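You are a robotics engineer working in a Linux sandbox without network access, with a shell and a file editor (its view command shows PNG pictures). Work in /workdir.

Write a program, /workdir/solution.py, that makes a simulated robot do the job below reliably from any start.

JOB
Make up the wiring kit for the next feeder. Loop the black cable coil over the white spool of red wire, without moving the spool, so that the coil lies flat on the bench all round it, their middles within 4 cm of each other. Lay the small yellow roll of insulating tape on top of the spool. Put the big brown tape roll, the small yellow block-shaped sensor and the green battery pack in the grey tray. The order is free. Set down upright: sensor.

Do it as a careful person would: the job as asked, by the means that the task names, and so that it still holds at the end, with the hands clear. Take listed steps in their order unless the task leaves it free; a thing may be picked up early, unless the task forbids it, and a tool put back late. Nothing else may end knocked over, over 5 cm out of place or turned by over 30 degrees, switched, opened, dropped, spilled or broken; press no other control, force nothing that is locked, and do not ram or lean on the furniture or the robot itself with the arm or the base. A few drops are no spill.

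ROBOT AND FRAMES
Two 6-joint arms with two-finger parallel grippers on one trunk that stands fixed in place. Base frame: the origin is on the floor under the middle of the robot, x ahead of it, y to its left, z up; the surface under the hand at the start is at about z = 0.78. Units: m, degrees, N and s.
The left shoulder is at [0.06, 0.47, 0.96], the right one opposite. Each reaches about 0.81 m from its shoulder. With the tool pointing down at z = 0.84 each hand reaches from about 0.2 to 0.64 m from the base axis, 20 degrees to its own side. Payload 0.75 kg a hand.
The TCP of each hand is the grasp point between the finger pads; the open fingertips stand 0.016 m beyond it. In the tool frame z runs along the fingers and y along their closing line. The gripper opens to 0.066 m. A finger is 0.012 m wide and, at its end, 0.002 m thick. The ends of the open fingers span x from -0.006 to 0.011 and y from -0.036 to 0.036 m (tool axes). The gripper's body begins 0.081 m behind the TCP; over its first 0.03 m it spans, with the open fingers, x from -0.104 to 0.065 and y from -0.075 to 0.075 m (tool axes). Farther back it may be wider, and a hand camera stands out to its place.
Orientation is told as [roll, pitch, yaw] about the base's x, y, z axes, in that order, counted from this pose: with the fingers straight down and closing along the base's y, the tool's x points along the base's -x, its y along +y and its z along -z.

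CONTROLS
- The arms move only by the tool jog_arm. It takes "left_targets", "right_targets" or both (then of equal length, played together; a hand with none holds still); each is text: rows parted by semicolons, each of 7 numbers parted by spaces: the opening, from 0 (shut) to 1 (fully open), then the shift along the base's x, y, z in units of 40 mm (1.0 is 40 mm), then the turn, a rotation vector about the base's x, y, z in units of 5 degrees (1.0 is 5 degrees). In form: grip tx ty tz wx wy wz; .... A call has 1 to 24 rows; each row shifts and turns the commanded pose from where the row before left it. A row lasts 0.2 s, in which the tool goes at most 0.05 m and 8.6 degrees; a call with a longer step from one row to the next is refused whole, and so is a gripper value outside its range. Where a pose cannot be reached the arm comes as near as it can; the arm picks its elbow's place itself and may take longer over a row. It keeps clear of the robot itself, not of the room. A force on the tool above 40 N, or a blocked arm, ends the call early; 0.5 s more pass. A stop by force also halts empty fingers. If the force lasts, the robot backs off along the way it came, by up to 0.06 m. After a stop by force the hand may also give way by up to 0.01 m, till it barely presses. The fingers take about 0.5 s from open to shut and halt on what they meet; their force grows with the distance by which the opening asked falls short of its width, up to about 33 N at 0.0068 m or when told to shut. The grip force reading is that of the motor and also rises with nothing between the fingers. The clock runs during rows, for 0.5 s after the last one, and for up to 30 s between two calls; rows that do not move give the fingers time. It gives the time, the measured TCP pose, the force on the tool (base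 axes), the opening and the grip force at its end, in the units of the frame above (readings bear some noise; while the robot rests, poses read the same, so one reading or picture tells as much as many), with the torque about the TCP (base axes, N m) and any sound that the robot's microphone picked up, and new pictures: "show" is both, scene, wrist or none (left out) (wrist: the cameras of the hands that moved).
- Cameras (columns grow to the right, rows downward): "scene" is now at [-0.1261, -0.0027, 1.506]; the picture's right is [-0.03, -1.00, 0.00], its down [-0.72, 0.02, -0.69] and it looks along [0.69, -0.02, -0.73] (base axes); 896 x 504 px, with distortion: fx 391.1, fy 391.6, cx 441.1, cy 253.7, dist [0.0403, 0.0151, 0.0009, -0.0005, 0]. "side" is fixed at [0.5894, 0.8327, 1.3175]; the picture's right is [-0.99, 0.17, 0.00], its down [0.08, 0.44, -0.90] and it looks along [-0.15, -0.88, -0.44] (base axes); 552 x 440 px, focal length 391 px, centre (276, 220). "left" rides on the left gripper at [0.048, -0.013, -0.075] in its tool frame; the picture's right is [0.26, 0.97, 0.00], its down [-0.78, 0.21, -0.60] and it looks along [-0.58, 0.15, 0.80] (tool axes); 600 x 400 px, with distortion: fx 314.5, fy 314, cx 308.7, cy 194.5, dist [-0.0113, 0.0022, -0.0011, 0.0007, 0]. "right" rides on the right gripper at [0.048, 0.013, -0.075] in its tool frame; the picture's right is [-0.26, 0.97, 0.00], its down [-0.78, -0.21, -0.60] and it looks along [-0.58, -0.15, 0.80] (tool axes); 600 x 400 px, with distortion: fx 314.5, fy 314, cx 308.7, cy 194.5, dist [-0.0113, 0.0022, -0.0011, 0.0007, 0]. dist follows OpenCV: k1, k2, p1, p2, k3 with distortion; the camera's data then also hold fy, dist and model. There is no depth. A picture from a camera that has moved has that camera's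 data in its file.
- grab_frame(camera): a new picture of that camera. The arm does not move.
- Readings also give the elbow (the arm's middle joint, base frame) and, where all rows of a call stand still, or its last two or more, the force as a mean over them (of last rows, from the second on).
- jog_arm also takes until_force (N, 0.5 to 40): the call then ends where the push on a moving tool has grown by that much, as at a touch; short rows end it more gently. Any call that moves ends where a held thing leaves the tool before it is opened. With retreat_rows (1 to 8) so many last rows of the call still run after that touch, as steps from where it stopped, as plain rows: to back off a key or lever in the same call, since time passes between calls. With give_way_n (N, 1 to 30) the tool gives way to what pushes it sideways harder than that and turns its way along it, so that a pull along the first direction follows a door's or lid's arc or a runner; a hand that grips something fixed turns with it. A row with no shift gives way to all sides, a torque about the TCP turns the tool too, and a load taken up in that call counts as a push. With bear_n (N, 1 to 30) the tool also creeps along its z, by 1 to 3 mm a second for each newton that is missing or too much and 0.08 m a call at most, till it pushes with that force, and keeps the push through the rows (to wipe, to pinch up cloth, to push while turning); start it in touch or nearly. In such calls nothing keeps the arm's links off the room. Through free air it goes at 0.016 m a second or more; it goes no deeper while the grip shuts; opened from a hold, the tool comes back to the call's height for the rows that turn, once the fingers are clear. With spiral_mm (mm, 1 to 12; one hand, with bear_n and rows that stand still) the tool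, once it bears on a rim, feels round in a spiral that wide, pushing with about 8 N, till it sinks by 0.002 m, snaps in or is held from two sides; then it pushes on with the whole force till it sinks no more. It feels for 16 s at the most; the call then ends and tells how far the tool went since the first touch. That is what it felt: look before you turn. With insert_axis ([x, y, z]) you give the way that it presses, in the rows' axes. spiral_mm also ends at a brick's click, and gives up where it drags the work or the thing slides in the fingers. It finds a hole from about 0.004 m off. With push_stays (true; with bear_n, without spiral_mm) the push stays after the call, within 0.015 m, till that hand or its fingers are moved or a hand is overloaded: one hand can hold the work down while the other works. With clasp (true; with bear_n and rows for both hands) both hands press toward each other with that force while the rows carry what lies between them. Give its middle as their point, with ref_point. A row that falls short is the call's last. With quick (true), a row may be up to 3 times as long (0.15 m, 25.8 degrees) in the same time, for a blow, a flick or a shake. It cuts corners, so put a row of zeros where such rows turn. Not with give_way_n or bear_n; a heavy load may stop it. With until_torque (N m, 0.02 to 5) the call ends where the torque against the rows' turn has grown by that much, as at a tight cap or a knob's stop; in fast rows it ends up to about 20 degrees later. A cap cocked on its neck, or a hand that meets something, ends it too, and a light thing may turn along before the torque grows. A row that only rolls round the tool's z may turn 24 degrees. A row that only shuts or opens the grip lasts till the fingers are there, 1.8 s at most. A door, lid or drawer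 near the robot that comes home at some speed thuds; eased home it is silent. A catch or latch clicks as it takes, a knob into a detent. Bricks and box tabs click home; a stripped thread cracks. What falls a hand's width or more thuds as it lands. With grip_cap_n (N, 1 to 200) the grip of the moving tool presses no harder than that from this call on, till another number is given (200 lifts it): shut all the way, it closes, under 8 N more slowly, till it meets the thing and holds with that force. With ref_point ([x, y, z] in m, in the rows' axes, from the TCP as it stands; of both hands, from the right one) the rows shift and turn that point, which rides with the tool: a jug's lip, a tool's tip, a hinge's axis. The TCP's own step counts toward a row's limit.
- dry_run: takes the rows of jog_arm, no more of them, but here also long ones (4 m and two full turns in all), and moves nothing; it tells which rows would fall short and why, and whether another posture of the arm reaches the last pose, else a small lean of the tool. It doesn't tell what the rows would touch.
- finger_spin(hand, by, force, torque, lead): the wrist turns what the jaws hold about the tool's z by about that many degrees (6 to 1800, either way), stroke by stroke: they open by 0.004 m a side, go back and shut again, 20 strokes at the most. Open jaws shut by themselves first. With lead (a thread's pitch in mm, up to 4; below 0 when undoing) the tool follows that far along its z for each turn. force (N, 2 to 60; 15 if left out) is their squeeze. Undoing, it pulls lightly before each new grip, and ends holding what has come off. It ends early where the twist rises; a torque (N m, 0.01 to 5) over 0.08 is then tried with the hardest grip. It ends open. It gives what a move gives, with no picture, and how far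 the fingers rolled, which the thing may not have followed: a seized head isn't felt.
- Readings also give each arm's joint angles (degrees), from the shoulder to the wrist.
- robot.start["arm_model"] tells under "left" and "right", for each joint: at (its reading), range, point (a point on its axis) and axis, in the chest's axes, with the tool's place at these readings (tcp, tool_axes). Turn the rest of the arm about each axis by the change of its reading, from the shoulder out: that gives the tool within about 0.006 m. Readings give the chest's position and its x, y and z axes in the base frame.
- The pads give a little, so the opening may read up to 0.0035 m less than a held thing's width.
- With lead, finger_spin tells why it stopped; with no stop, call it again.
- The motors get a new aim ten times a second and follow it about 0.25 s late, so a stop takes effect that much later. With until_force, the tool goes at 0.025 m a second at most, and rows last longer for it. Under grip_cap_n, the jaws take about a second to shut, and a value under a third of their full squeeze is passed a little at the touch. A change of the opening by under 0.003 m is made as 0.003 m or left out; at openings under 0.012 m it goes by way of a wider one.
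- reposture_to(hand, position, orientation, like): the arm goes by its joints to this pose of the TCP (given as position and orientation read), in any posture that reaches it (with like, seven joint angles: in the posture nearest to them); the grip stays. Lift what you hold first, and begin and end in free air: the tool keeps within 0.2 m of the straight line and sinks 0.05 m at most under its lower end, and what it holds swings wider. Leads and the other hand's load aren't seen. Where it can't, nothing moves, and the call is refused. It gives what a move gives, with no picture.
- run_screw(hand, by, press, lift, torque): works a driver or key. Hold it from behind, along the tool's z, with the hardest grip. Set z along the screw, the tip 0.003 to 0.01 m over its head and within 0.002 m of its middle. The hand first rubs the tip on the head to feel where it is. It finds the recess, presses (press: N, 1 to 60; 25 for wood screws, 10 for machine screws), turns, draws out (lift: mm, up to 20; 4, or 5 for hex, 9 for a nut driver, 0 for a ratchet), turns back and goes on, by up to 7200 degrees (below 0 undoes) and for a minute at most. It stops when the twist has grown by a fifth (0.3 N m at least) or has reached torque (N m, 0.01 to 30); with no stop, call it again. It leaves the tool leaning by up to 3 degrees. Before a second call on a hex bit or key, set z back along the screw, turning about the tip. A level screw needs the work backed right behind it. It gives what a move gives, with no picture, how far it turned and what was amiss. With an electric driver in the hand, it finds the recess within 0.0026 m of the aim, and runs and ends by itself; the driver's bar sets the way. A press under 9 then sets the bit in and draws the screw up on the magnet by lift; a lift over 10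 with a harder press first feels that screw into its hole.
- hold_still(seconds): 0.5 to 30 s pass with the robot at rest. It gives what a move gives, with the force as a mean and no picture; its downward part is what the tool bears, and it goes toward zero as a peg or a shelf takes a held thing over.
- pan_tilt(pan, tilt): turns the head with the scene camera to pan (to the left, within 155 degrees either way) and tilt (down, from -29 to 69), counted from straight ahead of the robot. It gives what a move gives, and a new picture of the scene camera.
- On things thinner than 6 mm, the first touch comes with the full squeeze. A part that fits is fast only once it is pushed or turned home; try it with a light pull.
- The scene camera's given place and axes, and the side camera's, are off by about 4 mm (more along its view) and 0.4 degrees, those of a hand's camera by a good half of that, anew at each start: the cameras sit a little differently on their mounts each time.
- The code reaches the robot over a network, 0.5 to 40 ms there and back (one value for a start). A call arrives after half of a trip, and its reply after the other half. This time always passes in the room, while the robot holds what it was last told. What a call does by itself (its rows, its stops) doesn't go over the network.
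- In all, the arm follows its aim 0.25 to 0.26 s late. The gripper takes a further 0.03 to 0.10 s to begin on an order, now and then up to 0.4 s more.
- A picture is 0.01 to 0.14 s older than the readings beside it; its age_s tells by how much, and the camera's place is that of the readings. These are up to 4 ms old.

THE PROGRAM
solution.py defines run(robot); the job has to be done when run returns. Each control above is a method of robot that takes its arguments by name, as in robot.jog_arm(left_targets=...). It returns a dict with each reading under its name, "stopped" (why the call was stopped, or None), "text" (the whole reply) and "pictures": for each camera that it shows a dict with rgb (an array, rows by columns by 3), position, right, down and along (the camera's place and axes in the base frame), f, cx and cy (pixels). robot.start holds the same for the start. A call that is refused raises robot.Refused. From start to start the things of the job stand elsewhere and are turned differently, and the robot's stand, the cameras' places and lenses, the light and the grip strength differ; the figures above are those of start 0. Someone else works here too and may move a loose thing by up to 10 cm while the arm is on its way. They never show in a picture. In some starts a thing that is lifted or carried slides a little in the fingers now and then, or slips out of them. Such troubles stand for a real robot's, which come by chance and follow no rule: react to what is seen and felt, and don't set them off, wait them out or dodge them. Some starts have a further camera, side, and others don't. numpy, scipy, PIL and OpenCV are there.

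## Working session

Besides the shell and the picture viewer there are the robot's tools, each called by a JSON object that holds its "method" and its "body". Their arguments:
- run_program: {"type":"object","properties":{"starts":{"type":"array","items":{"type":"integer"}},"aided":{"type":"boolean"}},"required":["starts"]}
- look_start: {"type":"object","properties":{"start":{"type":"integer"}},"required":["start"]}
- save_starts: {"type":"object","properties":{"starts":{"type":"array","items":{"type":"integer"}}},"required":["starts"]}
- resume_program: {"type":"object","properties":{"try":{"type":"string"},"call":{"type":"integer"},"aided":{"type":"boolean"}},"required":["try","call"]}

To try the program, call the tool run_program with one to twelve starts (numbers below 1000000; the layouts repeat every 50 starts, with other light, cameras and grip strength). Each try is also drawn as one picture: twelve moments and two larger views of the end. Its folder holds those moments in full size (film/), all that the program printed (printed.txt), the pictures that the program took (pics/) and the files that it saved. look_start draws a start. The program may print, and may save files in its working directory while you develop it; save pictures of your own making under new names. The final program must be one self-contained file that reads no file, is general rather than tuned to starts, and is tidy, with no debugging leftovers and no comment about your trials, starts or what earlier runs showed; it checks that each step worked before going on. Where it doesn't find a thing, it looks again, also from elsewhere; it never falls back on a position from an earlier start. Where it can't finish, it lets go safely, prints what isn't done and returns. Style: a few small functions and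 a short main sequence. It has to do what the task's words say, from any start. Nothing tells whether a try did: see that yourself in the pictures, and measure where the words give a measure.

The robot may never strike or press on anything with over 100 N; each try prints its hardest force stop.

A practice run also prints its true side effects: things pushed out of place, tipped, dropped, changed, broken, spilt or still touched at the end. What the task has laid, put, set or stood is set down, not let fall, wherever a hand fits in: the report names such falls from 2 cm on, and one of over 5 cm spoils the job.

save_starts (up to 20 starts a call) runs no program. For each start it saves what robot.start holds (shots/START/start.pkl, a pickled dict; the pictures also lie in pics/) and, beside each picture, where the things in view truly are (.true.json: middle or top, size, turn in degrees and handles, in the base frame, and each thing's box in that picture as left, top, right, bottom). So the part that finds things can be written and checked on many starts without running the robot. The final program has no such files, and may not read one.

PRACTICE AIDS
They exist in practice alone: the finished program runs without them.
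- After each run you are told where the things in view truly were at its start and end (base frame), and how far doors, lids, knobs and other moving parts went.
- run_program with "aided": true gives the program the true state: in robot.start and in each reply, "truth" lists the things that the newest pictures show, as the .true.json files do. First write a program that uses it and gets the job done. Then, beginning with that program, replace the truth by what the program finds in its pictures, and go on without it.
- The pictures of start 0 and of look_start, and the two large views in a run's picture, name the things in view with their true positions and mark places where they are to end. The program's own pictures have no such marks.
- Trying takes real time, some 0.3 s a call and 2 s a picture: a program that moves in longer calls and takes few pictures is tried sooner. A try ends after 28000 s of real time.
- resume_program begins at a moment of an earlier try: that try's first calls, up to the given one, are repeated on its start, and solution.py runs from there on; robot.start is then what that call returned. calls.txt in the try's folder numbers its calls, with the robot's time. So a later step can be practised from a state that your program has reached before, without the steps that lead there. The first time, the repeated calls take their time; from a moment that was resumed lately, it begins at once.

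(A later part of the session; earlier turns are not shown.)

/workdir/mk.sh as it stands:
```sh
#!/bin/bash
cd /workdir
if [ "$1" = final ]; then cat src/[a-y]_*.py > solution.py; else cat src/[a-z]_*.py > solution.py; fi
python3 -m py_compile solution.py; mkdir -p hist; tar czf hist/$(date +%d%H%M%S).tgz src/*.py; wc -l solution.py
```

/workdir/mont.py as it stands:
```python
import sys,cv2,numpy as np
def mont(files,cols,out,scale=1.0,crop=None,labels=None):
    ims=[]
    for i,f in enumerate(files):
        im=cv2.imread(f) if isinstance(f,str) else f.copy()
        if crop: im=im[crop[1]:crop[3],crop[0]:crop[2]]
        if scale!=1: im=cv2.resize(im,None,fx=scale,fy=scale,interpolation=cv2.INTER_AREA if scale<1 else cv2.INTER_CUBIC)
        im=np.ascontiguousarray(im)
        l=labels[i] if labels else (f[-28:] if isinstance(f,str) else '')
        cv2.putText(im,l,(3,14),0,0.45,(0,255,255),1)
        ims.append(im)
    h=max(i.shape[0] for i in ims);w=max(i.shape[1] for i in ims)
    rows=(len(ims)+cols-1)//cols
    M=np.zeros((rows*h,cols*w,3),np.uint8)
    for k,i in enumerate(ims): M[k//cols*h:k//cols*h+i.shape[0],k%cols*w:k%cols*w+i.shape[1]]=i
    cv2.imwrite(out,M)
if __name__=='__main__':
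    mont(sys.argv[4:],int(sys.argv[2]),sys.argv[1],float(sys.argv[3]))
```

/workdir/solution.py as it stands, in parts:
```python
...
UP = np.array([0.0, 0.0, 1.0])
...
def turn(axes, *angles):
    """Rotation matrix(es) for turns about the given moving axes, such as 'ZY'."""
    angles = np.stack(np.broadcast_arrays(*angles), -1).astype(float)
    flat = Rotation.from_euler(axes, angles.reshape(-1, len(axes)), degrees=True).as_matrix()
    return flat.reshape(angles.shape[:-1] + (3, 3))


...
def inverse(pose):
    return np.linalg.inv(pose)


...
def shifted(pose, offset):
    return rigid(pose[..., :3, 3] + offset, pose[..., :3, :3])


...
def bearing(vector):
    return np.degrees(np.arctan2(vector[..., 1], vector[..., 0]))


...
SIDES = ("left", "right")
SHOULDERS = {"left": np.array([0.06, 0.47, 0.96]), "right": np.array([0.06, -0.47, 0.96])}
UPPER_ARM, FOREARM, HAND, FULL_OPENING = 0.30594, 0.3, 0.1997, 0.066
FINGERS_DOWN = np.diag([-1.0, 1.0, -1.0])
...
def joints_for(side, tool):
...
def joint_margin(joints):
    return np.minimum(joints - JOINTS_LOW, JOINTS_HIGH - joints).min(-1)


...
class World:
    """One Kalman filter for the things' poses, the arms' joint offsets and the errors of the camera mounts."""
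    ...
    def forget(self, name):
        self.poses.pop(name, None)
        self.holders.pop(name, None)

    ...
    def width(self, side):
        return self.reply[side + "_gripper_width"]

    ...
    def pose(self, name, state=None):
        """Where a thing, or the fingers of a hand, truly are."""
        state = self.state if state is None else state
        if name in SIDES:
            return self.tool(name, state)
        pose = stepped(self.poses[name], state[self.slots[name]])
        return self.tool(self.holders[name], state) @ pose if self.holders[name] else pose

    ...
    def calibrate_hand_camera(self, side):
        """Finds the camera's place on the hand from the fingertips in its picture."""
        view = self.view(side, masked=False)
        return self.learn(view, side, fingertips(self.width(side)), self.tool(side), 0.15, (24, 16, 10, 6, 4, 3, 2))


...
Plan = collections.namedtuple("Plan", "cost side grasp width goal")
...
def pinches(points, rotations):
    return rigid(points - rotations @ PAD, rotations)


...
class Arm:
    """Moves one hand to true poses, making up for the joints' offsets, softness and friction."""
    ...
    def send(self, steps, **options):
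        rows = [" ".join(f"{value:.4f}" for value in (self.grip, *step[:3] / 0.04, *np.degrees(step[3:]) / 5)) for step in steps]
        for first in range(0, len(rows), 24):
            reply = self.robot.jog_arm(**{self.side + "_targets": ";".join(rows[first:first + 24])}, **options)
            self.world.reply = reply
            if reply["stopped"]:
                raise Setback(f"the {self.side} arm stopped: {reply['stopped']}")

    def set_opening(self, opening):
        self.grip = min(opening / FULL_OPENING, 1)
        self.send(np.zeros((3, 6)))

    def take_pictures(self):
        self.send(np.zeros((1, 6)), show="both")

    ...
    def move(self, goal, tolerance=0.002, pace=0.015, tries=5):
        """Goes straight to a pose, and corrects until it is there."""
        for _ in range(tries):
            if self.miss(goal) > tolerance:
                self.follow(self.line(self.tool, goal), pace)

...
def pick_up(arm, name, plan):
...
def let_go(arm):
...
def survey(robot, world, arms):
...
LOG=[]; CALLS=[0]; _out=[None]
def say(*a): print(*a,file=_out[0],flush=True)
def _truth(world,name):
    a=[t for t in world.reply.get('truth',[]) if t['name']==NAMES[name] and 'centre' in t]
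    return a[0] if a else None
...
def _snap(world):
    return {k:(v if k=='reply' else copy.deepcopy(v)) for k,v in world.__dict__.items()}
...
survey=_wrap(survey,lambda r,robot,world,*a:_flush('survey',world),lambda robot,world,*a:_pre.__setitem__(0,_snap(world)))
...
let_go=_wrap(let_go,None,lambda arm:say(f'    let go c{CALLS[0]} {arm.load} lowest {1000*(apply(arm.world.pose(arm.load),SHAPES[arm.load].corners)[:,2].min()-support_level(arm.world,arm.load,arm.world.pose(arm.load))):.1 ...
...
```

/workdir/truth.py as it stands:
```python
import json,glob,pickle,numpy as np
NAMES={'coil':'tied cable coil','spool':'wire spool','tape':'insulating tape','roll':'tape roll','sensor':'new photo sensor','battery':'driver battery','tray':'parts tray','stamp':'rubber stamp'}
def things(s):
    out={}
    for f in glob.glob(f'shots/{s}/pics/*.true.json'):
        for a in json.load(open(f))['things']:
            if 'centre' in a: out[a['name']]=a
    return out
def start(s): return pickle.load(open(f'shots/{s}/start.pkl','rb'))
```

```bash
cd /workdir; cat src/g_*.py src/h_*.py
```

```text
# ---------------------------------------------------------------- planning

PAD = np.array([0.0034, 0, 0.004])
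TILTS = (-20, -10, 0, 10, 20, 28, 35, 42, 48)
YAWS = np.arange(0, 360, 15)
RISES = {"coil": 0.095, "tape": 0.035, "tray": 0.045}
Plan = collections.namedtuple("Plan", "cost side grasp width goal")


def grid(*axes):
    return [values.ravel() for values in np.meshgrid(*axes)]


def shortfall(value, wanted, least):
    """A cost that is 0 from the wanted value up, 4 at the least value and endless below that."""
    return np.where(value < least, np.inf, 4 * ramp(value, wanted, least)**2)


def pinches(points, rotations):
    return rigid(points - rotations @ PAD, rotations)


def box_grasps(name):
    """Grasps across the narrow sides of a box, from all round."""
    half_x, half_y, _, _, height, _ = BULKS[name]
    grasps, widths = [], []
    for axes, width in ((np.eye(3), 2 * half_y), (turn("Z", 90), 2 * half_x), (turn("X", 90), height)):
        if width < 0.055:
            flips, tilts, backs = grid((0, 180), np.arange(0, 360, 7.5), (0.005, 0.01) if name == "sensor" else 0.01)
            rotations = axes @ turn("ZY", flips, tilts) @ FINGERS_DOWN
            grasps.append(pinches(UP * height / 2 - rotations[..., 2] * backs[:, None], rotations))
            widths += [width] * len(tilts)
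    return np.concatenate(grasps), np.array(widths)


def wall_grasps(name):
    """Grasps of a ring's or the tray's wall, all the way round."""
    if name == "tray":
        spots = [(x, y, 0.021, 0) for x in np.linspace(-0.07, 0.07, 7) for y in (-0.068, 0.068)]
        spots, width = np.array(spots + [(x, y, 0.021, 90) for x in (-0.098, 0.098) for y in (-0.04, -0.02, 0, 0.02, 0.04)]), 0.005
    else:
        _, _, inside, outside, _, _ = BULKS[name]
        height = {"roll": 0.035, "tape": 0.017, "coil": 0.027}[name]
        spots, width = np.c_[circle((outside - inside) / 2, height, len(YAWS)), YAWS + 90], outside + inside
    spot, flips, tilts, leans = grid(range(len(spots)), (0, 180), TILTS, (-15, -8, 0, 8, 15) if name == "coil" else 0)
    rotations = turn("ZYX", spots[spot, 3] + flips, -tilts, leans) @ FINGERS_DOWN
    return pinches(spots[spot, :3], rotations), np.full(len(spot), width)


def opening_to_take(width):
    return min(width + 0.022, FULL_OPENING)


def opening_to_leave(width):
    return width + 0.009


def hand_points(opening):
    """Points on the fingers and on the gripper's body, in the tool frame."""
    fingers = []
    for sign in (-1, 1):
        tip, middle, root = finger_sections(FINGER, opening, sign)
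        loops = np.vstack([np.linspace(tip, middle, 4), np.linspace(middle, root, 3)[1:]])
        fingers += [loops.reshape(-1, 3), finger_sections(KNUCKLE, opening, sign)[0]]
    body = np.column_stack(grid(np.linspace(-0.104, 0.065, 6), np.linspace(-0.075, 0.075, 7), -0.081))
    return np.vstack(fingers), np.vstack([body, np.column_stack(grid(0.055, (-0.03, 0, 0.03), -0.068))])


def footprint(name, rotation):
    """Points that cover a thing as seen from above, a little over its foot."""
    hull = cv2.convexHull((SHAPES[name].corners @ rotation[:2].T).astype(np.float32))[:, 0]
    ends = zip(hull, np.roll(hull, 1, 0))
    rim = np.vstack([np.linspace(a, b, int(np.linalg.norm(b - a) / 0.008) + 1, endpoint=False) for a, b in ends])
    rings = [rim] + [rim.mean(0) + (rim[::3] - rim.mean(0)) * k for k in (0.8, 0.58, 0.25)[:2 if name == "coil" else 3]]
    return np.pad(np.vstack(rings), ((0, 0), (0, 1)), constant_values=0.018)


def clearance(obstacles, points):
    return np.min([distance_to(name, pose, points).min(-1) for name, pose in obstacles], axis=0)


def obstacles_for(world, name):
    return [(other, world.pose(other)) for other in world.poses if other != name]


def viewpoint(tools, distance):
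    """Back along the fingers, from where the hand's camera shows what they are about to take."""
    return shifted(tools, tools[..., :3, 0] * 0.008 - tools[..., :3, 2] * distance)


def reach_cost(side, tools, *others):
    """How awkward tool poses are, together with the other poses that go with them."""
    leaning = ((180 - tilt_of(tools)) / 45)**2 + 2 * np.maximum(tools[:, 2, 0], 0)**2
    return leaning + 0.4 * shortfall(joint_margin(joints_for(side, np.stack([tools, *others]))).min(0), 14, 0)


def crowding_cost(world, name, tools, openings):
    """How near the hand comes to the bench and to other things at these tool poses."""
    cost, obstacles = np.zeros(len(tools)), obstacles_for(world, name)
    for opening in np.unique(openings):
        chosen = openings == opening
        fingers, body = (apply(tools[chosen], points) for points in hand_points(opening))
        cost[chosen] = (shortfall(clearance(obstacles, fingers), 0.011, 0.001)
                        + shortfall(fingers[..., 2].min(-1) - BENCH, 0.004, 0.002)
                        + shortfall(np.minimum(clearance(obstacles, body), body[..., 2].min(-1) - BENCH - 0.01), 0.025, 0.002))
    return cost


def best_placing(world, name, side, grasps, widths, costs, goals, goal_costs, start_joints):
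    """The best pairing of a grasp with a goal."""
    grasp, goal = grid(range(len(grasps)), range(len(goals)))
    tools = goals[goal] @ grasps[grasp]
    total = costs[grasp] + goal_costs[goal] + reach_cost(side, tools, shifted(tools, UP * RISES.get(name, 0.065)))
    total += np.sum(((joints_for(side, tools) - start_joints[grasp]) / 200)**2, -1)
    best = np.argsort(total)[:2500]
    total = total[best] + crowding_cost(world, name, tools[best], opening_to_leave(widths[grasp[best]]))
    k = best[total.argmin()]
    return Plan(total.min(), side, grasps[grasp[k]], widths[grasp[k]], goals[goal[k]])


def plan_move(world, name, goals, goal_costs):
    """The best hand, grasp and goal for bringing a thing to one of the goals."""
    grasps, widths = box_grasps(name) if name in ("sensor", "battery") else wall_grasps(name)
    plans, tools = [Plan(np.inf, *[None] * 4)], world.pose(name) @ grasps
    for side in SIDES if len(goals) else ():
        costs = reach_cost(side, tools, shifted(tools, UP * 0.05), viewpoint(tools, 0.11))
        usable = np.flatnonzero(np.isfinite(costs))
        costs[usable] += crowding_cost(world, name, tools[usable], np.array([opening_to_take(w) for w in widths[usable]]))
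        usable = np.flatnonzero(np.isfinite(costs))
        if len(usable):
            plans.append(best_placing(world, name, side, grasps[usable], widths[usable], costs[usable],
                                      goals, goal_costs, joints_for(side, tools[usable])))
    return min(plans, key=lambda plan: plan.cost)


def cheapest(goals, costs, groups, count):
    """The cheapest few goals of each group."""
    kept = np.concatenate([np.flatnonzero(groups == group)[np.argsort(costs[groups == group])[:count]]
                           for group in np.unique(groups)])
    kept = kept[np.isfinite(costs[kept])]
    return goals[kept], costs[kept]


def roll_berth(world):
    """The roll's place in the tray's frame: at the end that is farther from the left arm."""
    shoulder = apply(inverse(world.pose("tray")), SHOULDERS["left"][None])[0]
    return standing(-0.037 * np.sign(shoulder[0]), 0, TRAY_FLOOR)


def tray_goals(world, name, packed):
    """Free places in the tray that leave room for what is still to come."""
    tray, rest = world.pose("tray"), set_on(name, world.pose(name) if name == "battery" else np.eye(4), TRAY_FLOOR)
    rest[:2, 3] = 0
    obstacles = [(other, pose) for other, pose in obstacles_for(world, name) if apart(pose, tray) < 0.12]
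    berth = roll_berth(world)
    if name != "roll":
        obstacles.append(("berth", world.pose("roll") if "roll" in packed else tray @ berth))
    x, y, yaws = grid(np.arange(-0.08, 0.081, 0.004), np.arange(-0.048, 0.049, 0.004), 0 if name in ROUND else YAWS[:12])
    places = tray @ standing(x, y, 0, yaws)
    costs = shortfall(clearance(obstacles, apply(places, footprint(name, rest[:3, :3]))), 0.011, 0.002)
    if name == "roll":
        costs += ramp(np.abs(x - berth[0, 3]), 0, 0.012) * 3 * (len(packed) < 2)
    elif not {"sensor", "battery"} & set(packed):
        costs += ramp(np.abs(y), 0.045 if name == "sensor" else 0.03, 0.01) * 3
    places, costs = cheapest(places, costs, yaws, 12 if name in ROUND else 30)
    turns = standing(0, 0, 0, YAWS if name in ROUND else np.array([0, 180]))
    return (places[:, None] @ turns @ rest).reshape(-1, 4, 4), np.repeat(costs, len(turns))


def spool_top_goals(world):
    spool = world.pose("spool")
    return standing(*spool[:2, 3], BENCH + SPOOL_HEIGHT, YAWS), np.zeros(len(YAWS))


def round_spool_goals(world):
    x, y = grid(*[np.arange(-0.012, 0.013, 0.004)] * 2)
    places = standing(world.pose("spool")[0, 3] + x, world.pose("spool")[1, 3] + y, BENCH)
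    points = apply(places, footprint("coil", np.eye(3)))
    others = [(name, pose) for name, pose in obstacles_for(world, "coil") if name not in ("spool", "tape") or
              (name == "tape" and pose[2, 3] < BENCH + 0.03)]
    costs = shortfall(clearance(others, points), 0.008, 0.001) + shortfall(0.017 - np.hypot(x, y), 0.017, 0.004)
    places, costs = cheapest(places, costs, 0 * x, 8)
    return (places[:, None] @ standing(0, 0, 0, YAWS)).reshape(-1, 4, 4), np.repeat(costs, len(YAWS))


def tray_trouble(world, trays):
    """What it costs to leave the tray at these poses: it may be in the coil's way, or far from the left arm."""
    gap = distance_to("coil", world.pose("spool"), apply(trays, footprint("tray", np.eye(3)))).min(-1)
    far = np.linalg.norm((trays @ roll_berth(world))[..., :2, 3] - SHOULDERS["left"][:2], axis=-1)
    return (np.maximum(0.008 - gap, 0) / 0.005)**2 + (np.maximum(far - 0.69, 0) / 0.02)**2


def tray_shift_goals(world, home):
    """Places for the tray that are still well within its own place."""
    x, y, yaws = grid(*[np.arange(-0.042, 0.043, 0.006)] * 2, np.arange(-20, 21, 5))
    trays = standing(home[0, 3] + x, home[1, 3] + y, BENCH, yaw_of(home) + yaws)
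    costs = (tray_trouble(world, trays) + shortfall(0.043 - np.hypot(x, y), 0.043, 0) / 4 + (yaws / 25)**2
             + shortfall(clearance(obstacles_for(world, "tray"), apply(trays, footprint("tray", np.eye(3)))), 0.012, 0.003))
    return cheapest(trays, costs, yaws, 8)


# ---------------------------------------------------------------- moving

FRICTION = np.array([0.1, 0.8, 0.35, 0.1, 0.15, 0.05])
LONGEST_REACH, TRAVEL_HEIGHT = 0.598, BENCH + 0.11
PARKED = {"left": rigid([0.3, 0.55, 1.06], turn("Z", 10) @ FINGERS_DOWN),
          "right": rigid([0.3, -0.55, 1.06], turn("Z", -10) @ FINGERS_DOWN)}


def within_reach(side, tool):
    """The pose, drawn toward the shoulder if need be."""
    wrist = tool[:3, 3] - HAND * tool[:3, 2] - SHOULDERS[side]
    excess = np.hypot(*wrist[:2]) - np.sqrt(LONGEST_REACH**2 - wrist[2]**2)
    return shifted(tool, -max(excess, 0) * unit(wrist * [1, 1, 0]))


class Arm:
    """Moves one hand to true poses, making up for the joints' offsets, softness and friction."""

    def __init__(self, robot, world, side):
        self.robot, self.world, self.side = robot, world, side
        self.grip, self.slack, self.parked = min(world.width(side) / FULL_OPENING, 1), np.zeros(6), False

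    @property
    def tool(self):
        return self.world.tool(self.side)

    @property
    def load(self):
        return next((name for name, holder in self.world.holders.items() if holder == self.side), None)

    def points(self):
        """Points of the hand and of what it holds, in the tool frame."""
        load = [apply(inverse(self.tool) @ self.world.pose(self.load), SHAPES[self.load].corners)] if self.load else []
        return np.vstack([*hand_points(self.world.width(self.side)), *load])

    def send(self, steps, **options):
        rows = [" ".join(f"{value:.4f}" for value in (self.grip, *step[:3] / 0.04, *np.degrees(step[3:]) / 5)) for step in steps]
        for first in range(0, len(rows), 24):
            reply = self.robot.jog_arm(**{self.side + "_targets": ";".join(rows[first:first + 24])}, **options)
            self.world.reply = reply
            if reply["stopped"]:
                raise Setback(f"the {self.side} arm stopped: {reply['stopped']}")

    def set_opening(self, opening):
        self.grip = min(opening / FULL_OPENING, 1)
        self.send(np.zeros((3, 6)))

    def take_pictures(self):
        self.send(np.zeros((1, 6)), show="both")

    def follow(self, path, pace=0.028):
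        """Runs through a list of true joint angles, easing in and out, at pace metres a row at most."""
        now = joints_for(self.side, read_pose(self.world.reply, self.side))
        path = np.vstack([now, np.clip(path - self.world.offsets(self.side), JOINTS_LOW - 8, JOINTS_HIGH + 5)])
        tools = tool_at(self.side, path)
        steps = np.array([step_between(*pair) for pair in zip(tools, tools[1:])])
        effort = np.r_[0, np.cumsum(np.max([np.linalg.norm(steps[:, :3], axis=1) / pace, np.linalg.norm(steps[:, 3:], axis=1) / 0.1,
                                            np.abs(np.diff(path, axis=0)).max(1) / 7], 0))]
        speeds = np.ones(int(effort[-1] + 2.2))
        speeds[[0, -1]] = 0.4
        marks = np.cumsum(speeds) / speeds.sum() * effort[-1]
        aims = [tool_at(self.side, now + FRICTION * self.slack)]
        for joints in np.column_stack([np.interp(marks, effort, angles) for angles in path.T]):
            self.slack, now = np.clip(self.slack + (joints - now) / 0.25, -1, 1), joints
            aims.append(tool_at(self.side, joints + FRICTION * self.slack))
        self.parked = False
        self.send([step_between(*pair) for pair in zip(aims, aims[1:])] + [np.zeros(6)])

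    def line(self, start, end):
        step = step_between(start, end)
        return np.array([joints_for(self.side, within_reach(self.side, stepped(start, step * k))) for k in np.linspace(0, 1, 9)[1:]])

    def miss(self, goal):
        """How far the hand is from a pose, with a degree counted as 2 mm."""
        step = step_between(self.tool, within_reach(self.side, goal))
        return max(np.linalg.norm(step[:3]), np.degrees(np.linalg.norm(step[3:])) * 0.002)

    def move(self, goal, tolerance=0.002, pace=0.015, tries=5):
        """Goes straight to a pose, and corrects until it is there."""
        for _ in range(tries):
            if self.miss(goal) > tolerance:
                self.follow(self.line(self.tool, goal), pace)

    def raised(self, tool):
        return within_reach(self.side, shifted(tool, UP * max(TRAVEL_HEIGHT - apply(tool, self.points())[:, 2].min(), 0)))

    def travel(self, goal, tolerance=0.004):
        """Goes up, over everything on the bench and down to a pose."""
        if self.miss(goal) > 0.03:
            self.move(self.raised(self.tool), 0.012, tries=3)
            start, end, points = self.tool, self.raised(goal), self.points()
            path = np.linspace(joints_for(self.side, start), joints_for(self.side, end), 25)
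            for _ in range(3):
                tools = tool_at(self.side, path)
                rise = np.maximum(np.linspace(start[2, 3], end[2, 3], len(path)) - tools[:, 2, 3],
                                  TRAVEL_HEIGHT - apply(tools, points)[..., 2].min(1))
                path[:, :3] = [joints_for(self.side, within_reach(self.side, shifted(tool, UP * up)))[:3] for tool, up in zip(tools, rise)]
            self.follow(path[1:])
        self.move(goal, tolerance)

    def park(self):
        if not self.parked:
            self.travel(PARKED[self.side], 0.05)
            self.parked = True
```

```bash
cd /workdir; cat src/i_*.py src/z_*.py dev.py
```

```text
# ---------------------------------------------------------------- handling

def look(arm):
    """Brings all things up to date from the hand's and the head's picture; tells what was seen of each."""
    world, news = arm.world, {}
    arm.take_pictures()
    if arm.load:
        world.loosen(arm.load, grip_doubt(world.poses[arm.load], 0.4))
    for camera in (arm.side, "scene"):
        view = world.view(camera)
        for name in [name for name in SEARCH_ORDER if name in world.poses]:
            seen = track_held(world, view, name) if world.holders[name] else track(world, view, name)
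            news[name] = max(seen, news.get(name, seen), key=("hidden", "gone", "there", "moved").index)
    return news


def confirm(arm, name, allowed=("there",)):
    seen = look(arm)[name]
    if seen not in allowed:
        if seen != "moved":
            arm.world.forget(name)
        raise Setback(f"the {name} is not where it was ({seen})")


def clear_of_things(arm, tool):
    """The pose, raised until the hand is well clear of everything."""
    obstacles, points = obstacles_for(arm.world, arm.load), arm.points()
    while clearance(obstacles, apply(tool, points)) < 0.018:
        tool = shifted(tool, UP * 0.005)
    return tool


def pick_up(arm, name, plan):
    world = arm.world

    def grasp():
        return world.pose(name) @ plan.grasp

    arm.set_opening(opening_to_take(plan.width))
    arm.travel(clear_of_things(arm, viewpoint(grasp(), 0.11)), 0.01)
    confirm(arm, name)
    arm.move(clear_of_things(arm, viewpoint(grasp(), 0.05)), 0.005)
    confirm(arm, name)
    arm.move(shifted(grasp(), UP * depth_in(name, world.pose(name), grasp(), 0.012)), pace=0.01)
    arm.move(grasp(), pace=0.008, tries=2)
    confirm(arm, name, ("there", "hidden", "gone"))
    arm.move(grasp(), tries=3)
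    off = step_between(np.eye(4), inverse(grasp()) @ arm.tool)
    if np.linalg.norm(off[:3]) > 0.007:
        raise Setback(f"the fingers did not get round the {name}")
    arm.set_opening(0)
    if not -0.007 < world.width(arm.side) - plan.width < 0.006:
        arm.set_opening(opening_to_take(plan.width))
        raise Setback(f"the fingers did not close on the {name}")
    held = inverse(plan.grasp @ stepped(np.eye(4), off * [1, 0, 1, 0, 1, 0]))
    world.assume(name, held, grip_doubt(held, 1), arm.side)
    world.loosen(arm.side, np.diag([0.05, 0.15, 0.15, 0.3, 0.3, 0.3])**2)


def depth_in(name, pose, tool, margin):
    """How far the hand has to rise for the fingertips to be over a thing by a margin."""
    return apply(pose, SHAPES[name].corners)[:, 2].max() + margin - apply(tool, hand_points(FULL_OPENING)[0])[:, 2].min()


def plan_placing(arm, goals, costs):
    grasp = inverse(inverse(arm.tool) @ arm.world.pose(arm.load))
    plan = best_placing(arm.world, arm.load, arm.side, grasp[None], np.array([arm.world.width(arm.side)]), np.zeros(1),
                        goals, costs, joints_for(arm.side, arm.tool)[None])
    return plan


def carry(arm, goals_for):
    """Brings the load over one of its goals, and returns the tool pose that sets it down there."""
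    name = arm.load
    arm.move(shifted(arm.tool, UP * 0.05), 0.01, tries=3)
    for attempt in range(4):
        look(arm)
        plan = plan_placing(arm, *goals_for())
        if not np.isfinite(plan.cost):
            raise Setback(f"no way to set the {name} down")
        hover = shifted(plan.goal @ plan.grasp, UP * RISES.get(name, 0.065))
        if attempt and arm.miss(hover) < 0.02:
            break
        arm.travel(hover)
    arm.move(hover)
    return plan.goal


def lower(arm, goal):
    """Lowers the load to its goal, and on until it rests."""
    name, world = arm.load, arm.world

    def tool():
        return goal @ inverse(world.pose(name)) @ arm.tool

    arm.move(shifted(tool(), UP * RISES.get(name, 0.065) * 0.55), pace=0.01, tries=2)
    arm.move(shifted(tool(), UP * 0.012), pace=0.01, tries=2)
    look(arm)
    arm.move(shifted(tool(), UP * 0.004), pace=0.005, tries=2)
    for _ in range(6):
        before = arm.tool
        arm.follow(arm.line(before, shifted(before, -UP * 0.004)), 0.003)
        if before[2, 3] - arm.tool[2, 3] < 0.0015 and arm.tool[2, 3] < tool()[2, 3] + 0.004:
            break


def let_go(arm):
    name, world = arm.load, arm.world
    pose, tool = world.pose(name), arm.tool
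    arm.set_opening(opening_to_leave(world.width(arm.side) + 0.001))
    world.assume(name, set_on(name, pose, support_level(world, name, pose)), doubt(0.004, 0.0005, 0.3, 0.1 if name in ROUND else 4))
    arm.move(shifted(tool, UP * depth_in(name, pose, tool, 0.02)), 0.008, 0.01, 4)
    arm.set_opening(FULL_OPENING)
    arm.move(clear_of_things(arm, viewpoint(tool, 0.1)), 0.015, tries=2)
    confirm(arm, name, ("there", "moved"))


# ---------------------------------------------------------------- the job

KIT = ("battery", "sensor", "roll")


def packed_things(world):
    def inside(name):
        points = apply(inverse(world.pose("tray")) @ world.pose(name), SHAPES[name].corners)
        return outside_rectangle(points[:, :2], TRAY_INSIDE).max() < 0.003
    return [name for name in KIT if name in world.poses and not world.holders[name] and inside(name)]


def not_done(world):
    spool, left = world.pose("spool"), [name for name in KIT if name not in packed_things(world)]
    if apart(world.pose("tape"), spool) > 0.02 or world.pose("tape")[2, 3] < BENCH + 0.05:
        left.append("tape")
    if apart(world.pose("coil"), spool) > 0.025:
        left.append("coil")
    return left


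def goals_for(world, name):
    if name in KIT:
        return tray_goals(world, name, packed_things(world))
    return spool_top_goals(world) if name == "tape" else round_spool_goals(world)


def survey(robot, world, arms):
    for arm in arms.values():
        arm.park()
    world.reply = robot.pan_tilt(pan=0, tilt=50)
    view = world.view("scene")
    for name in SEARCH_ORDER:
        if name in world.poses and track(world, view, name) == "gone":
            world.forget(name)
        if name not in world.poses:
            find(world, view, name)


def bring(arms, name, plan, goals):
    arm = arms[plan.side]
    for other in arms.values():
        if other is not arm:
            other.park()
    pick_up(arm, name, plan)
    if name == "tray":
        arm.move(shifted(plan.goal @ inverse(arm.world.pose(name)) @ arm.tool, UP * 0.003), 0.003, 0.008, 3)
    else:
        lower(arm, carry(arm, goals))
    let_go(arm)


def run(robot):
    world = World(robot.start)
    arms = {side: Arm(robot, world, side) for side in SIDES}
    for side in SIDES:
        world.calibrate_hand_camera(side)
    survey(robot, world, arms)
    home = world.pose("tray")
    for _ in range(10):
        try:
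            if not not_done(world):
                break
            if tray_trouble(world, world.pose("tray")) > 1.5 and apart(home, world.pose("tray")) < 0.006 and not packed_things(world):
                bring(arms, "tray", plan_move(world, "tray", *tray_shift_goals(world, home)), None)
                continue
            name = not_done(world)[0]
            bring(arms, name, plan_move(world, name, *goals_for(world, name)), lambda: goals_for(world, name))
        except Setback as setback:
            print(setback)
            if any(world.holders.values()):
                break
            if len(world.poses) < len(SHAPES):
                survey(robot, world, arms)
    survey(robot, world, arms)
    print("not done:", not_done(world))


# ================= development logger
import sys, pickle, time, traceback, copy
NAMES={'coil':'tied cable coil','spool':'wire spool','tape':'insulating tape','roll':'tape roll','sensor':'new photo sensor','battery':'driver battery','tray':'parts tray','stamp':'rubber stamp'}
LOG=[]; CALLS=[0]; _out=[None]
def say(*a): print(*a,file=_out[0],flush=True)
def _truth(world,name):
    a=[t for t in world.reply.get('truth',[]) if t['name']==NAMES[name] and 'centre' in t]
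    return a[0] if a else None
def _err(world,name):
    a=_truth(world,name)
    if not a or name not in world.poses: return ''
    p=world.pose(name); c=apply(p,np.array([[0,0,BULKS[name][4]/2]]))[0]; e=np.round((c-a['centre'])*1000).astype(int)
    return f"e({e[0]},{e[1]},{e[2]}"+('' if name in ROUND else f",{wrapped(yaw_of(p)-a['yaw'],180):.0f}d")+(f" tilt {tilt_of(p):.0f}/{a['tilt']}" if a['tilt'] or tilt_of(p)>1.5 else '')+')'
_line=[]
def _wrap(fn,after=None,before=None):
    def g(*a,**k):
        if before: before(*a,**k)
        r=fn(*a,**k)
        if after: after(r,*a,**k)
        return r
    return g
_q=[0,0]
def _note(r,*a): _q[:]=r.match,r.shown
best_near=_wrap(best_near,_note); World.learn=_wrap(World.learn,_note)
def _tr(r,world,view,name):
    if r!='hidden': _line.append(f"{name[:4]}@{view.name[0]}{'*' if world.holders.get(name) else ''}:{'' if r=='there' else r if isinstance(r,str) else 'found'}{_q[0]:.2f}/{_q[1]:.1f}"+(_err(world,name) if view.name!='scene' or r!='there' or world.holders.get(name) else ''))
track=_wrap(track,_tr); track_held=_wrap(track_held,_tr); find=_wrap(find,_tr)
def _snap(world):
    return {k:(v if k=='reply' else copy.deepcopy(v)) for k,v in world.__dict__.items()}
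def _flush(tag,world):
    say(f"  L{len(LOG)} c{CALLS[0]} t{world.reply['time']:.0f} {tag}",' '.join(_line)); _line.clear(); LOG.append((_pre[0],_snap(world)))
_pre=[None]
Arm.take_pictures=_wrap(Arm.take_pictures,lambda r,arm:_pre.__setitem__(0,_snap(arm.world)))
look=_wrap(look,lambda r,arm:_flush(arm.side[0],arm.world))
survey=_wrap(survey,lambda r,robot,world,*a:_flush('survey',world),lambda robot,world,*a:_pre.__setitem__(0,_snap(world)))
def _pl(p,world,name,*a):
    if np.isfinite(p.cost):
        t=p.goal@p.grasp; say(f'PLAN {name} {p.side} cost {p.cost:.1f} tilt {(180-tilt_of(t))*-np.sign(t[2,0]):.0f} w {p.width:.3f} q',joints_for(p.side,t).round(),'goal',p.goal[:3,3].round(3))
    else: say('PLAN',name,'none')
plan_move=_wrap(plan_move,_pl)
def _mv(r,arm,goal,tolerance=.002,*a,**k):
    if arm.miss(goal)>tolerance*1.5 or VERBOSE:
        s=step_between(within_reach(arm.side,goal),arm.tool); say(f'    move c{CALLS[0]} tol {tolerance} miss',(s[:3]*1000).round(1),np.degrees(s[3:]).round(1),'F',arm.world.reply[arm.side+'_contact_force'])
VERBOSE=False
Arm.move=_wrap(Arm.move,_mv)
Arm.set_opening=_wrap(Arm.set_opening,lambda r,arm,o:say(f'    shut c{CALLS[0]} width',arm.world.width(arm.side),arm.world.reply[arm.side+'_grasp_force']) if o==0 else None)
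let_go=_wrap(let_go,None,lambda arm:say(f'    let go c{CALLS[0]} {arm.load} lowest {1000*(apply(arm.world.pose(arm.load),SHAPES[arm.load].corners)[:,2].min()-support_level(arm.world,arm.load,arm.world.pose(arm.load))):.1f} tilt {tilt_of(arm.world.pose(arm.load)):.1f} F',arm.world.reply[arm.side+'_contact_force'],arm.world.width(arm.side)))
class _Robot:
    def __init__(self,robot): self.r=robot; self.start=robot.start; self.Refused=robot.Refused
    def __getattr__(self,k):
        def f(**a):
            CALLS[0]+=1; r=getattr(self.r,k)(**a)
            if r.get('stopped') or any(w in r.get('text','') for w in ('short','thud','sound')): say('    !!',CALLS[0],r.get('stopped'),[l for l in r['text'].split('\n') if any(w in l for w in ('short','thud','sound'))])
            return r
        return f
_run=run
def run(robot):
    _out[0]=sys.stdout=open('out.txt','w'); t=time.process_time()
    try: _run(_Robot(robot))
    except Exception: say(traceback.format_exc())
    say('cpu',round(time.process_time()-t),'calls',CALLS[0],'looks',len(LOG))
    for pair in LOG:
        for d in pair:
            for p in d['reply'].get('pictures',{}).values():
                if isinstance(p['rgb'],np.ndarray) and p['rgb'].ndim==3: p['rgb']=cv2.imencode('.png',p['rgb'])[1]
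    pickle.dump(LOG,open('log.pkl','wb'))
import glob,pickle,json,time,cv2,numpy as np
exec(''.join(open(f).read() for f in sorted(glob.glob('/workdir/src/[a-y]_*.py'))))
from truth import *
from mont import mont
def tpose(a): return standing(a['centre'][0],a['centre'][1],a['foot_top_z'][0],a['yaw'])
def draw(view,items,size=300,others=(),crop=True,gamma=.8):
    """items: list of (shape,pose,colour)"""
    px=np.vstack([view.project(apply(p,s.corners)) for s,p,_ in items]).clip([0,0],view.clear.shape[::-1])
    c=(px.min(0)+px.max(0))/2; h=np.ptp(px,axis=0).max()*.6+4
    k=size/2/h; W=(size,size)
    if not crop: k=size/view.clear.shape[1]; W=(size,int(view.clear.shape[0]*k)); o=np.zeros(2)
    else: o=size/2-k*c
    M=np.array([[k,0,o[0]],[0,k,o[1]]])
    im=view.image[:,:,::-1].clip(0,1)**gamma; im=im.copy(); im[view.clear==0]+=np.float32([.15,0,.15])
    im=(cv2.warpAffine(im,M,W,flags=cv2.INTER_CUBIC).clip(0,1)*255).astype('uint8')
    for s,p,col in items:
        ol=Outline(view,s,p,others)
        for q in ol.pixels: cv2.circle(im,tuple(((q*k+o)*8).clip(-1e5,1e5).astype(int)),8,col,-1,cv2.LINE_AA,3)
    return im
def load(run):
    L=pickle.load(open(glob.glob(f'/workdir/runs/{run}*/log.pkl')[0],'rb')); return L
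def world_at(L,i,k=1):
    import copy
    d=copy.deepcopy(L[i][k]); w=World.__new__(World); w.__dict__=d
    for p in d['reply'].get('pictures',{}).values():
        if p['rgb'].ndim<3: p['rgb']=cv2.imdecode(p['rgb'],1)
    return w
def pic(w,cam,g=.6): return ((w.reply['pictures'][cam]['rgb'][:,:,::-1]/255)**g*255).astype('uint8')
```

View /workdir/start0/pics/000_scene.png

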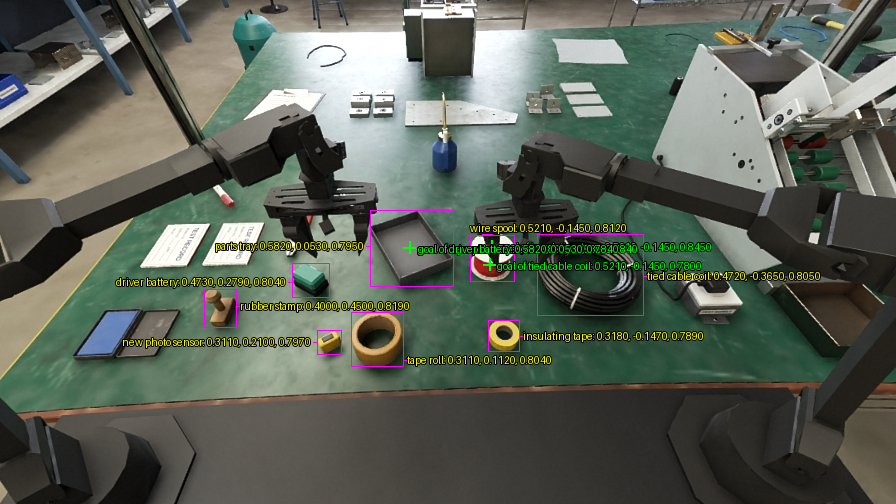

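```bash
cd /workdir; cat > x1.py <<'EOF'
def _run(robot):
    world = World(robot.start); arms = {side: Arm(robot, world, side) for side in SIDES}
    for side in SIDES: world.calibrate_hand_camera(side)
    survey(robot, world, arms); arm=arms['right']; home=world.pose('coil')
    def report(tag):
        arm.take_pictures(); a=_truth(world,'coil'); t=arm.tool; c=np.array(a['centre'])
        LOG.append((_snap(world),_snap(world)))
        return f" {tag} L{len(LOG)-1} tilt {a['tilt']} z {(c[2]-t[2,3])*1000:.0f} w {world.width('right')} g {world.reply['right_grasp_force']}"
    for lean,tilt,da,h,cap in ((0,0,10,.017,0),(0,0,21,.017,0),(0,0,32,.021,0),(8,0,15,.019,0),(0,25,30,.019,0),(0,0,10,.017,1),(0,0,21,.017,1),(8,0,15,.019,1)):
        a=bearing(SHOULDERS['right']-world.pose('coil')[:3,3])+da
        R=turn('ZYX',a+90,tilt,lean)@FINGERS_DOWN
        g=pinches(turn('Z',a)@[.091,0,h],R); g=inverse(world.pose('coil'))@shifted(g,world.pose('coil')[:3,3])
        q=joints_for('right',world.pose('coil')@g)
        if joint_margin(q)<0:
            R=turn('ZYX',a+270,-tilt,-lean)@FINGERS_DOWN
            g=pinches(turn('Z',a)@[.091,0,h],R); g=inverse(world.pose('coil'))@shifted(g,world.pose('coil')[:3,3]); q=joints_for('right',world.pose('coil')@g)
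        if joint_margin(q)<0: say('R skip',q.round()); continue
        try:
            if cap: arm.send(np.zeros((1,6)),grip_cap_n=200)
            pick_up(arm,'coil',Plan(0,'right',g,.05,None)); t0=arm.tool; s=f"R lean {lean} tilt {tilt} a {(a-_truth(world,'coil')['yaw'])%360:.0f} h {h} cap {cap}"
            arm.send(np.zeros((3,6))); s+=report('shut')
            arm.move(shifted(t0,UP*.06),.01,.008); s+=report('up')
            arm.move(shifted(t0,[0,.05,.12]),.01,.02); arm.move(shifted(t0,UP*.06),.01,.02); s+=report('back')
            say(s); arm.move(t0,.003,.008); let_go(arm)
        except Setback as e:
            say('R',e)
            try:
                if arm.load: world.forget('coil'); arm.set_opening(FULL_OPENING)
                survey(robot,world,arms)
            except Setback as e: say('R2',e); survey(robot,world,arms)
EOF
./mk.sh; cat x1.py >> solution.py
```

```text
1272 solution.py
```

{"method": "run_program", "body": {"starts": [1,8,3], "aided": true}}

```text
start 1: the program ran to its end; ended at 333 s after 203 calls; force stops 0; side effects: none; picture: runs/009_start1/film.png
truly, at the start (base frame, m): tied cable coil middle [0.4, -0.396, 0.805], turned 83.0 degrees; assembly bench near end top [0.6, -0.25, 0.78], turned -180.0 degrees; insulating tape middle [0.29, -0.211, 0.789], turned -74.0 degrees; wire spool middle [0.413, -0.185, 0.812], turned -180.0 degrees; tape roll middle [0.374, 0.096, 0.804], turned -17.0 degrees; parts tray top [0.522, 0.098, 0.784], turned 90.0 degrees; new photo sensor middle [0.219, 0.253, 0.797], turned -131.0 degrees; driver battery middle [0.265, 0.33, 0.804], turned -176.0 degrees; parts tray middle [0.522, 0.098, 0.795], turned 90.0 degrees; rubber stamp middle [0.4, 0.4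, 0.819], turned -180.0 degrees; pliers middle [0.649, 0.308, 0.788], turned 180.0 degrees
truly, at the end (base frame, m): tied cable coil middle [0.383, -0.396, 0.805], turned 90.0 degrees; assembly bench near end top [0.6, -0.25, 0.78], turned -180.0 degrees; insulating tape middle [0.29, -0.211, 0.789], turned -74.0 degrees; wire spool middle [0.413, -0.185, 0.812], turned -180.0 degrees; tape roll middle [0.374, 0.096, 0.804], turned -17.0 degrees; parts tray top [0.522, 0.098, 0.784], turned 90.0 degrees; new photo sensor middle [0.219, 0.253, 0.797], turned -131.0 degrees; driver battery middle [0.265, 0.33, 0.804], turned -176.0 degrees; test feeder plug middle [0.4, -0.65, 0.828], turned -180.0 degrees; ink pad middle [0.36, 0.57, 0.788], turned -180.0 degrees; rubber stamp middle [0.4, 0.4, 0.819], turned -180.0 degrees; test feeder cord middle [0.644, -0.627, 0.79]; test record pad middle [0.62, 0.59, 0.783], turned -180.0 degrees; test record pad middle [0.62, 0.45, 0.783], turned -180.0 degrees
truly, parts that move: test feeder outfeed shaft turns from 0 (shut) to 360 (open) degrees: 0 at the start, 0 to 0 on the way, 0 at the end; test feeder outfeed shaft turns from 0 (shut) to 360 (open) degrees: 0 at the start, 0 to 0 on the way, 0 at the end; test feeder outfeed shaft turns from 0 (shut) to 360 (open) degrees: 0 at the start, 0 to 0 on the way, 0 at the end; test feeder outfeed shaft turns from 0 (shut) to 360 (open) degrees: 0 at the start, 0 to 0 on the way, 0 at the end; test feeder outfeed shaft turns from 0 (shut) to 360 (open) degrees: 0 at the start, 0 to 0 on the way, 0 at the end

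start 8: the program ran to its end; ended at 286 s after 162 calls; force stops 2, the hardest at 40 N; side effects: none; picture: runs/009_start8/film.png
truly, at the start (base frame, m): tied cable coil middle [0.345, -0.358, 0.805], turned -9.0 degrees; assembly bench near end top [0.6, -0.2, 0.78], turned -180.0 degrees; insulating tape middle [0.257, -0.05, 0.789], turned 11.0 degrees; wire spool middle [0.542, -0.161, 0.812], turned -180.0 degrees; tape roll middle [0.368, 0.144, 0.804], turned -86.0 degrees; parts tray top [0.579, 0.138, 0.784], turned -1.0 degrees; new photo sensor middle [0.238, 0.185, 0.797], turned -63.0 degrees; driver battery middle [0.354, 0.323, 0.804], turned 162.0 degrees; parts tray middle [0.579, 0.138, 0.795], turned -1.0 degrees; rubber stamp middle [0.4, 0.45, 0.819], turned -180.0 degrees; pliers middle [0.649, 0.358, 0.788], turned 180.0 degrees
truly, at the end (base frame, m): tied cable coil middle [0.337, -0.345, 0.805], turned 10.0 degrees; assembly bench near end top [0.6, -0.2, 0.78], turned -180.0 degrees; insulating tape middle [0.257, -0.05, 0.789], turned 11.0 degrees; wire spool middle [0.542, -0.161, 0.812], turned -180.0 degrees; tape roll middle [0.368, 0.144, 0.804], turned -86.0 degrees; parts tray top [0.579, 0.138, 0.784], turned -1.0 degrees; new photo sensor middle [0.238, 0.185, 0.797], turned -63.0 degrees; driver battery middle [0.354, 0.323, 0.804], turned 162.0 degrees; test feeder plug middle [0.4, -0.6, 0.828], turned -180.0 degrees; rubber stamp middle [0.4, 0.45, 0.819], turned -180.0 degrees; ink pad middle [0.36, 0.62, 0.788], turned -180.0 degrees; test record pad middle [0.62, 0.5, 0.783], turned -180.0 degrees; test record pad middle [0.62, 0.64, 0.783], turned -180.0 degrees; test feeder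 cord middle [0.644, -0.577, 0.79]
truly, parts that move: test feeder outfeed shaft turns from 0 (shut) to 360 (open) degrees: 0 at the start, 0 to 0 on the way, 0 at the end; test feeder outfeed shaft turns from 0 (shut) to 360 (open) degrees: 0 at the start, 0 to 0 on the way, 0 at the end; test feeder gate knob turns from 0 (shut) to 180 (open) degrees: 90 at the start, 90 to 90 on the way, 90 at the end; test feeder gate slides from 0 (shut) to 8 (open) mm: 3.7 at the start, 3.7 to 3.7 on the way, 3.7 at the end; test feeder outfeed shaft turns from 0 (shut) to 360 (open) degrees: 0 at the start, 0 to 0 on the way, 0 at the end; test feeder outfeed shaft turns from 0 (shut) to 360 (open) degrees: 0 at the start, 0 to 0 on the way, 0 at the end; test feeder outfeed shaft turns from 0 (shut) to 360 (open) degrees: 0 at the start, 0 to 0 on the way, 0 at the end; test feeder outfeed shaft turns from 0 (shut) to 360 (open) degrees: 0 at the start, 0 to 0 on the way, 0 at the end

start 3: the program ran to its end; ended at 330 s after 193 calls; force stops 0; side effects: none; picture: runs/009_start3/film.png
truly, at the start (base frame, m): tied cable coil middle [0.486, -0.355, 0.805], turned 179.0 degrees; assembly bench near end top [0.6, -0.25, 0.78], turned 180.0 degrees; insulating tape middle [0.274, -0.302, 0.789], turned -19.0 degrees; wire spool middle [0.377, -0.156, 0.812], turned 180.0 degrees; tape roll middle [0.318, 0.106, 0.804], turned -86.0 degrees; parts tray top [0.611, -0.043, 0.784], turned 17.0 degrees; new photo sensor middle [0.274, 0.278, 0.797], turned -123.0 degrees; driver battery middle [0.463, 0.303, 0.804], turned 154.0 degrees; rubber stamp middle [0.4, 0.4, 0.819], turned 180.0 degrees; parts tray middle [0.611, -0.043, 0.795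], turned 17.0 degrees
truly, at the end (base frame, m): tied cable coil middle [0.499, -0.369, 0.805], turned 174.0 degrees; assembly bench near end top [0.6, -0.25, 0.78], turned 180.0 degrees; insulating tape middle [0.274, -0.302, 0.789], turned -19.0 degrees; wire spool middle [0.377, -0.156, 0.812], turned 180.0 degrees; tape roll middle [0.318, 0.106, 0.804], turned -86.0 degrees; parts tray top [0.611, -0.043, 0.784], turned 17.0 degrees; new photo sensor middle [0.274, 0.278, 0.797], turned -123.0 degrees; driver battery middle [0.463, 0.303, 0.804], turned 154.0 degrees; test feeder plug middle [0.4, -0.65, 0.828], turned 180.0 degrees; ink pad middle [0.36, 0.57, 0.788], turned 180.0 degrees; rubber stamp middle [0.4, 0.4, 0.819], turned 180.0 degrees; test feeder cord middle [0.644, -0.628, 0.79]; test record pad middle [0.62, 0.59, 0.783], turned 180.0 degrees; test record pad middle [0.62, 0.45, 0.783], turned 180.0 degrees; parts tray middle [0.611, -0.043, 0.795], turned 17.0 degrees
truly, parts that move: test feeder gate slides from 0 (shut) to 8 (open) mm: 3.7 at the start, 3.7 to 3.7 on the way, 3.7 at the end; test feeder gate knob turns from 0 (shut) to 180 (open) degrees: 90 at the start, 90 to 90 on the way, 90 at the end; test feeder outfeed shaft turns from 0 (shut) to 360 (open) degrees: 0 at the start, 0 to 0 on the way, 0 at the end; test feeder outfeed shaft turns from 0 (shut) to 360 (open) degrees: 0 at the start, 0 to 0 on the way, 0 at the end; test feeder outfeed shaft turns from 0 (shut) to 360 (open) degrees: 0 at the start, 0 to 0 on the way, 0 at the end; test feeder outfeed shaft turns from 0 (shut) to 360 (open) degrees: 0 at the start, 0 to 0 on the way, 0 at the end; test feeder outfeed shaft turns from 0 (shut) to 360 (open)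 degrees: 0 at the start, 0 to 0 on the way, 0 at the end
```

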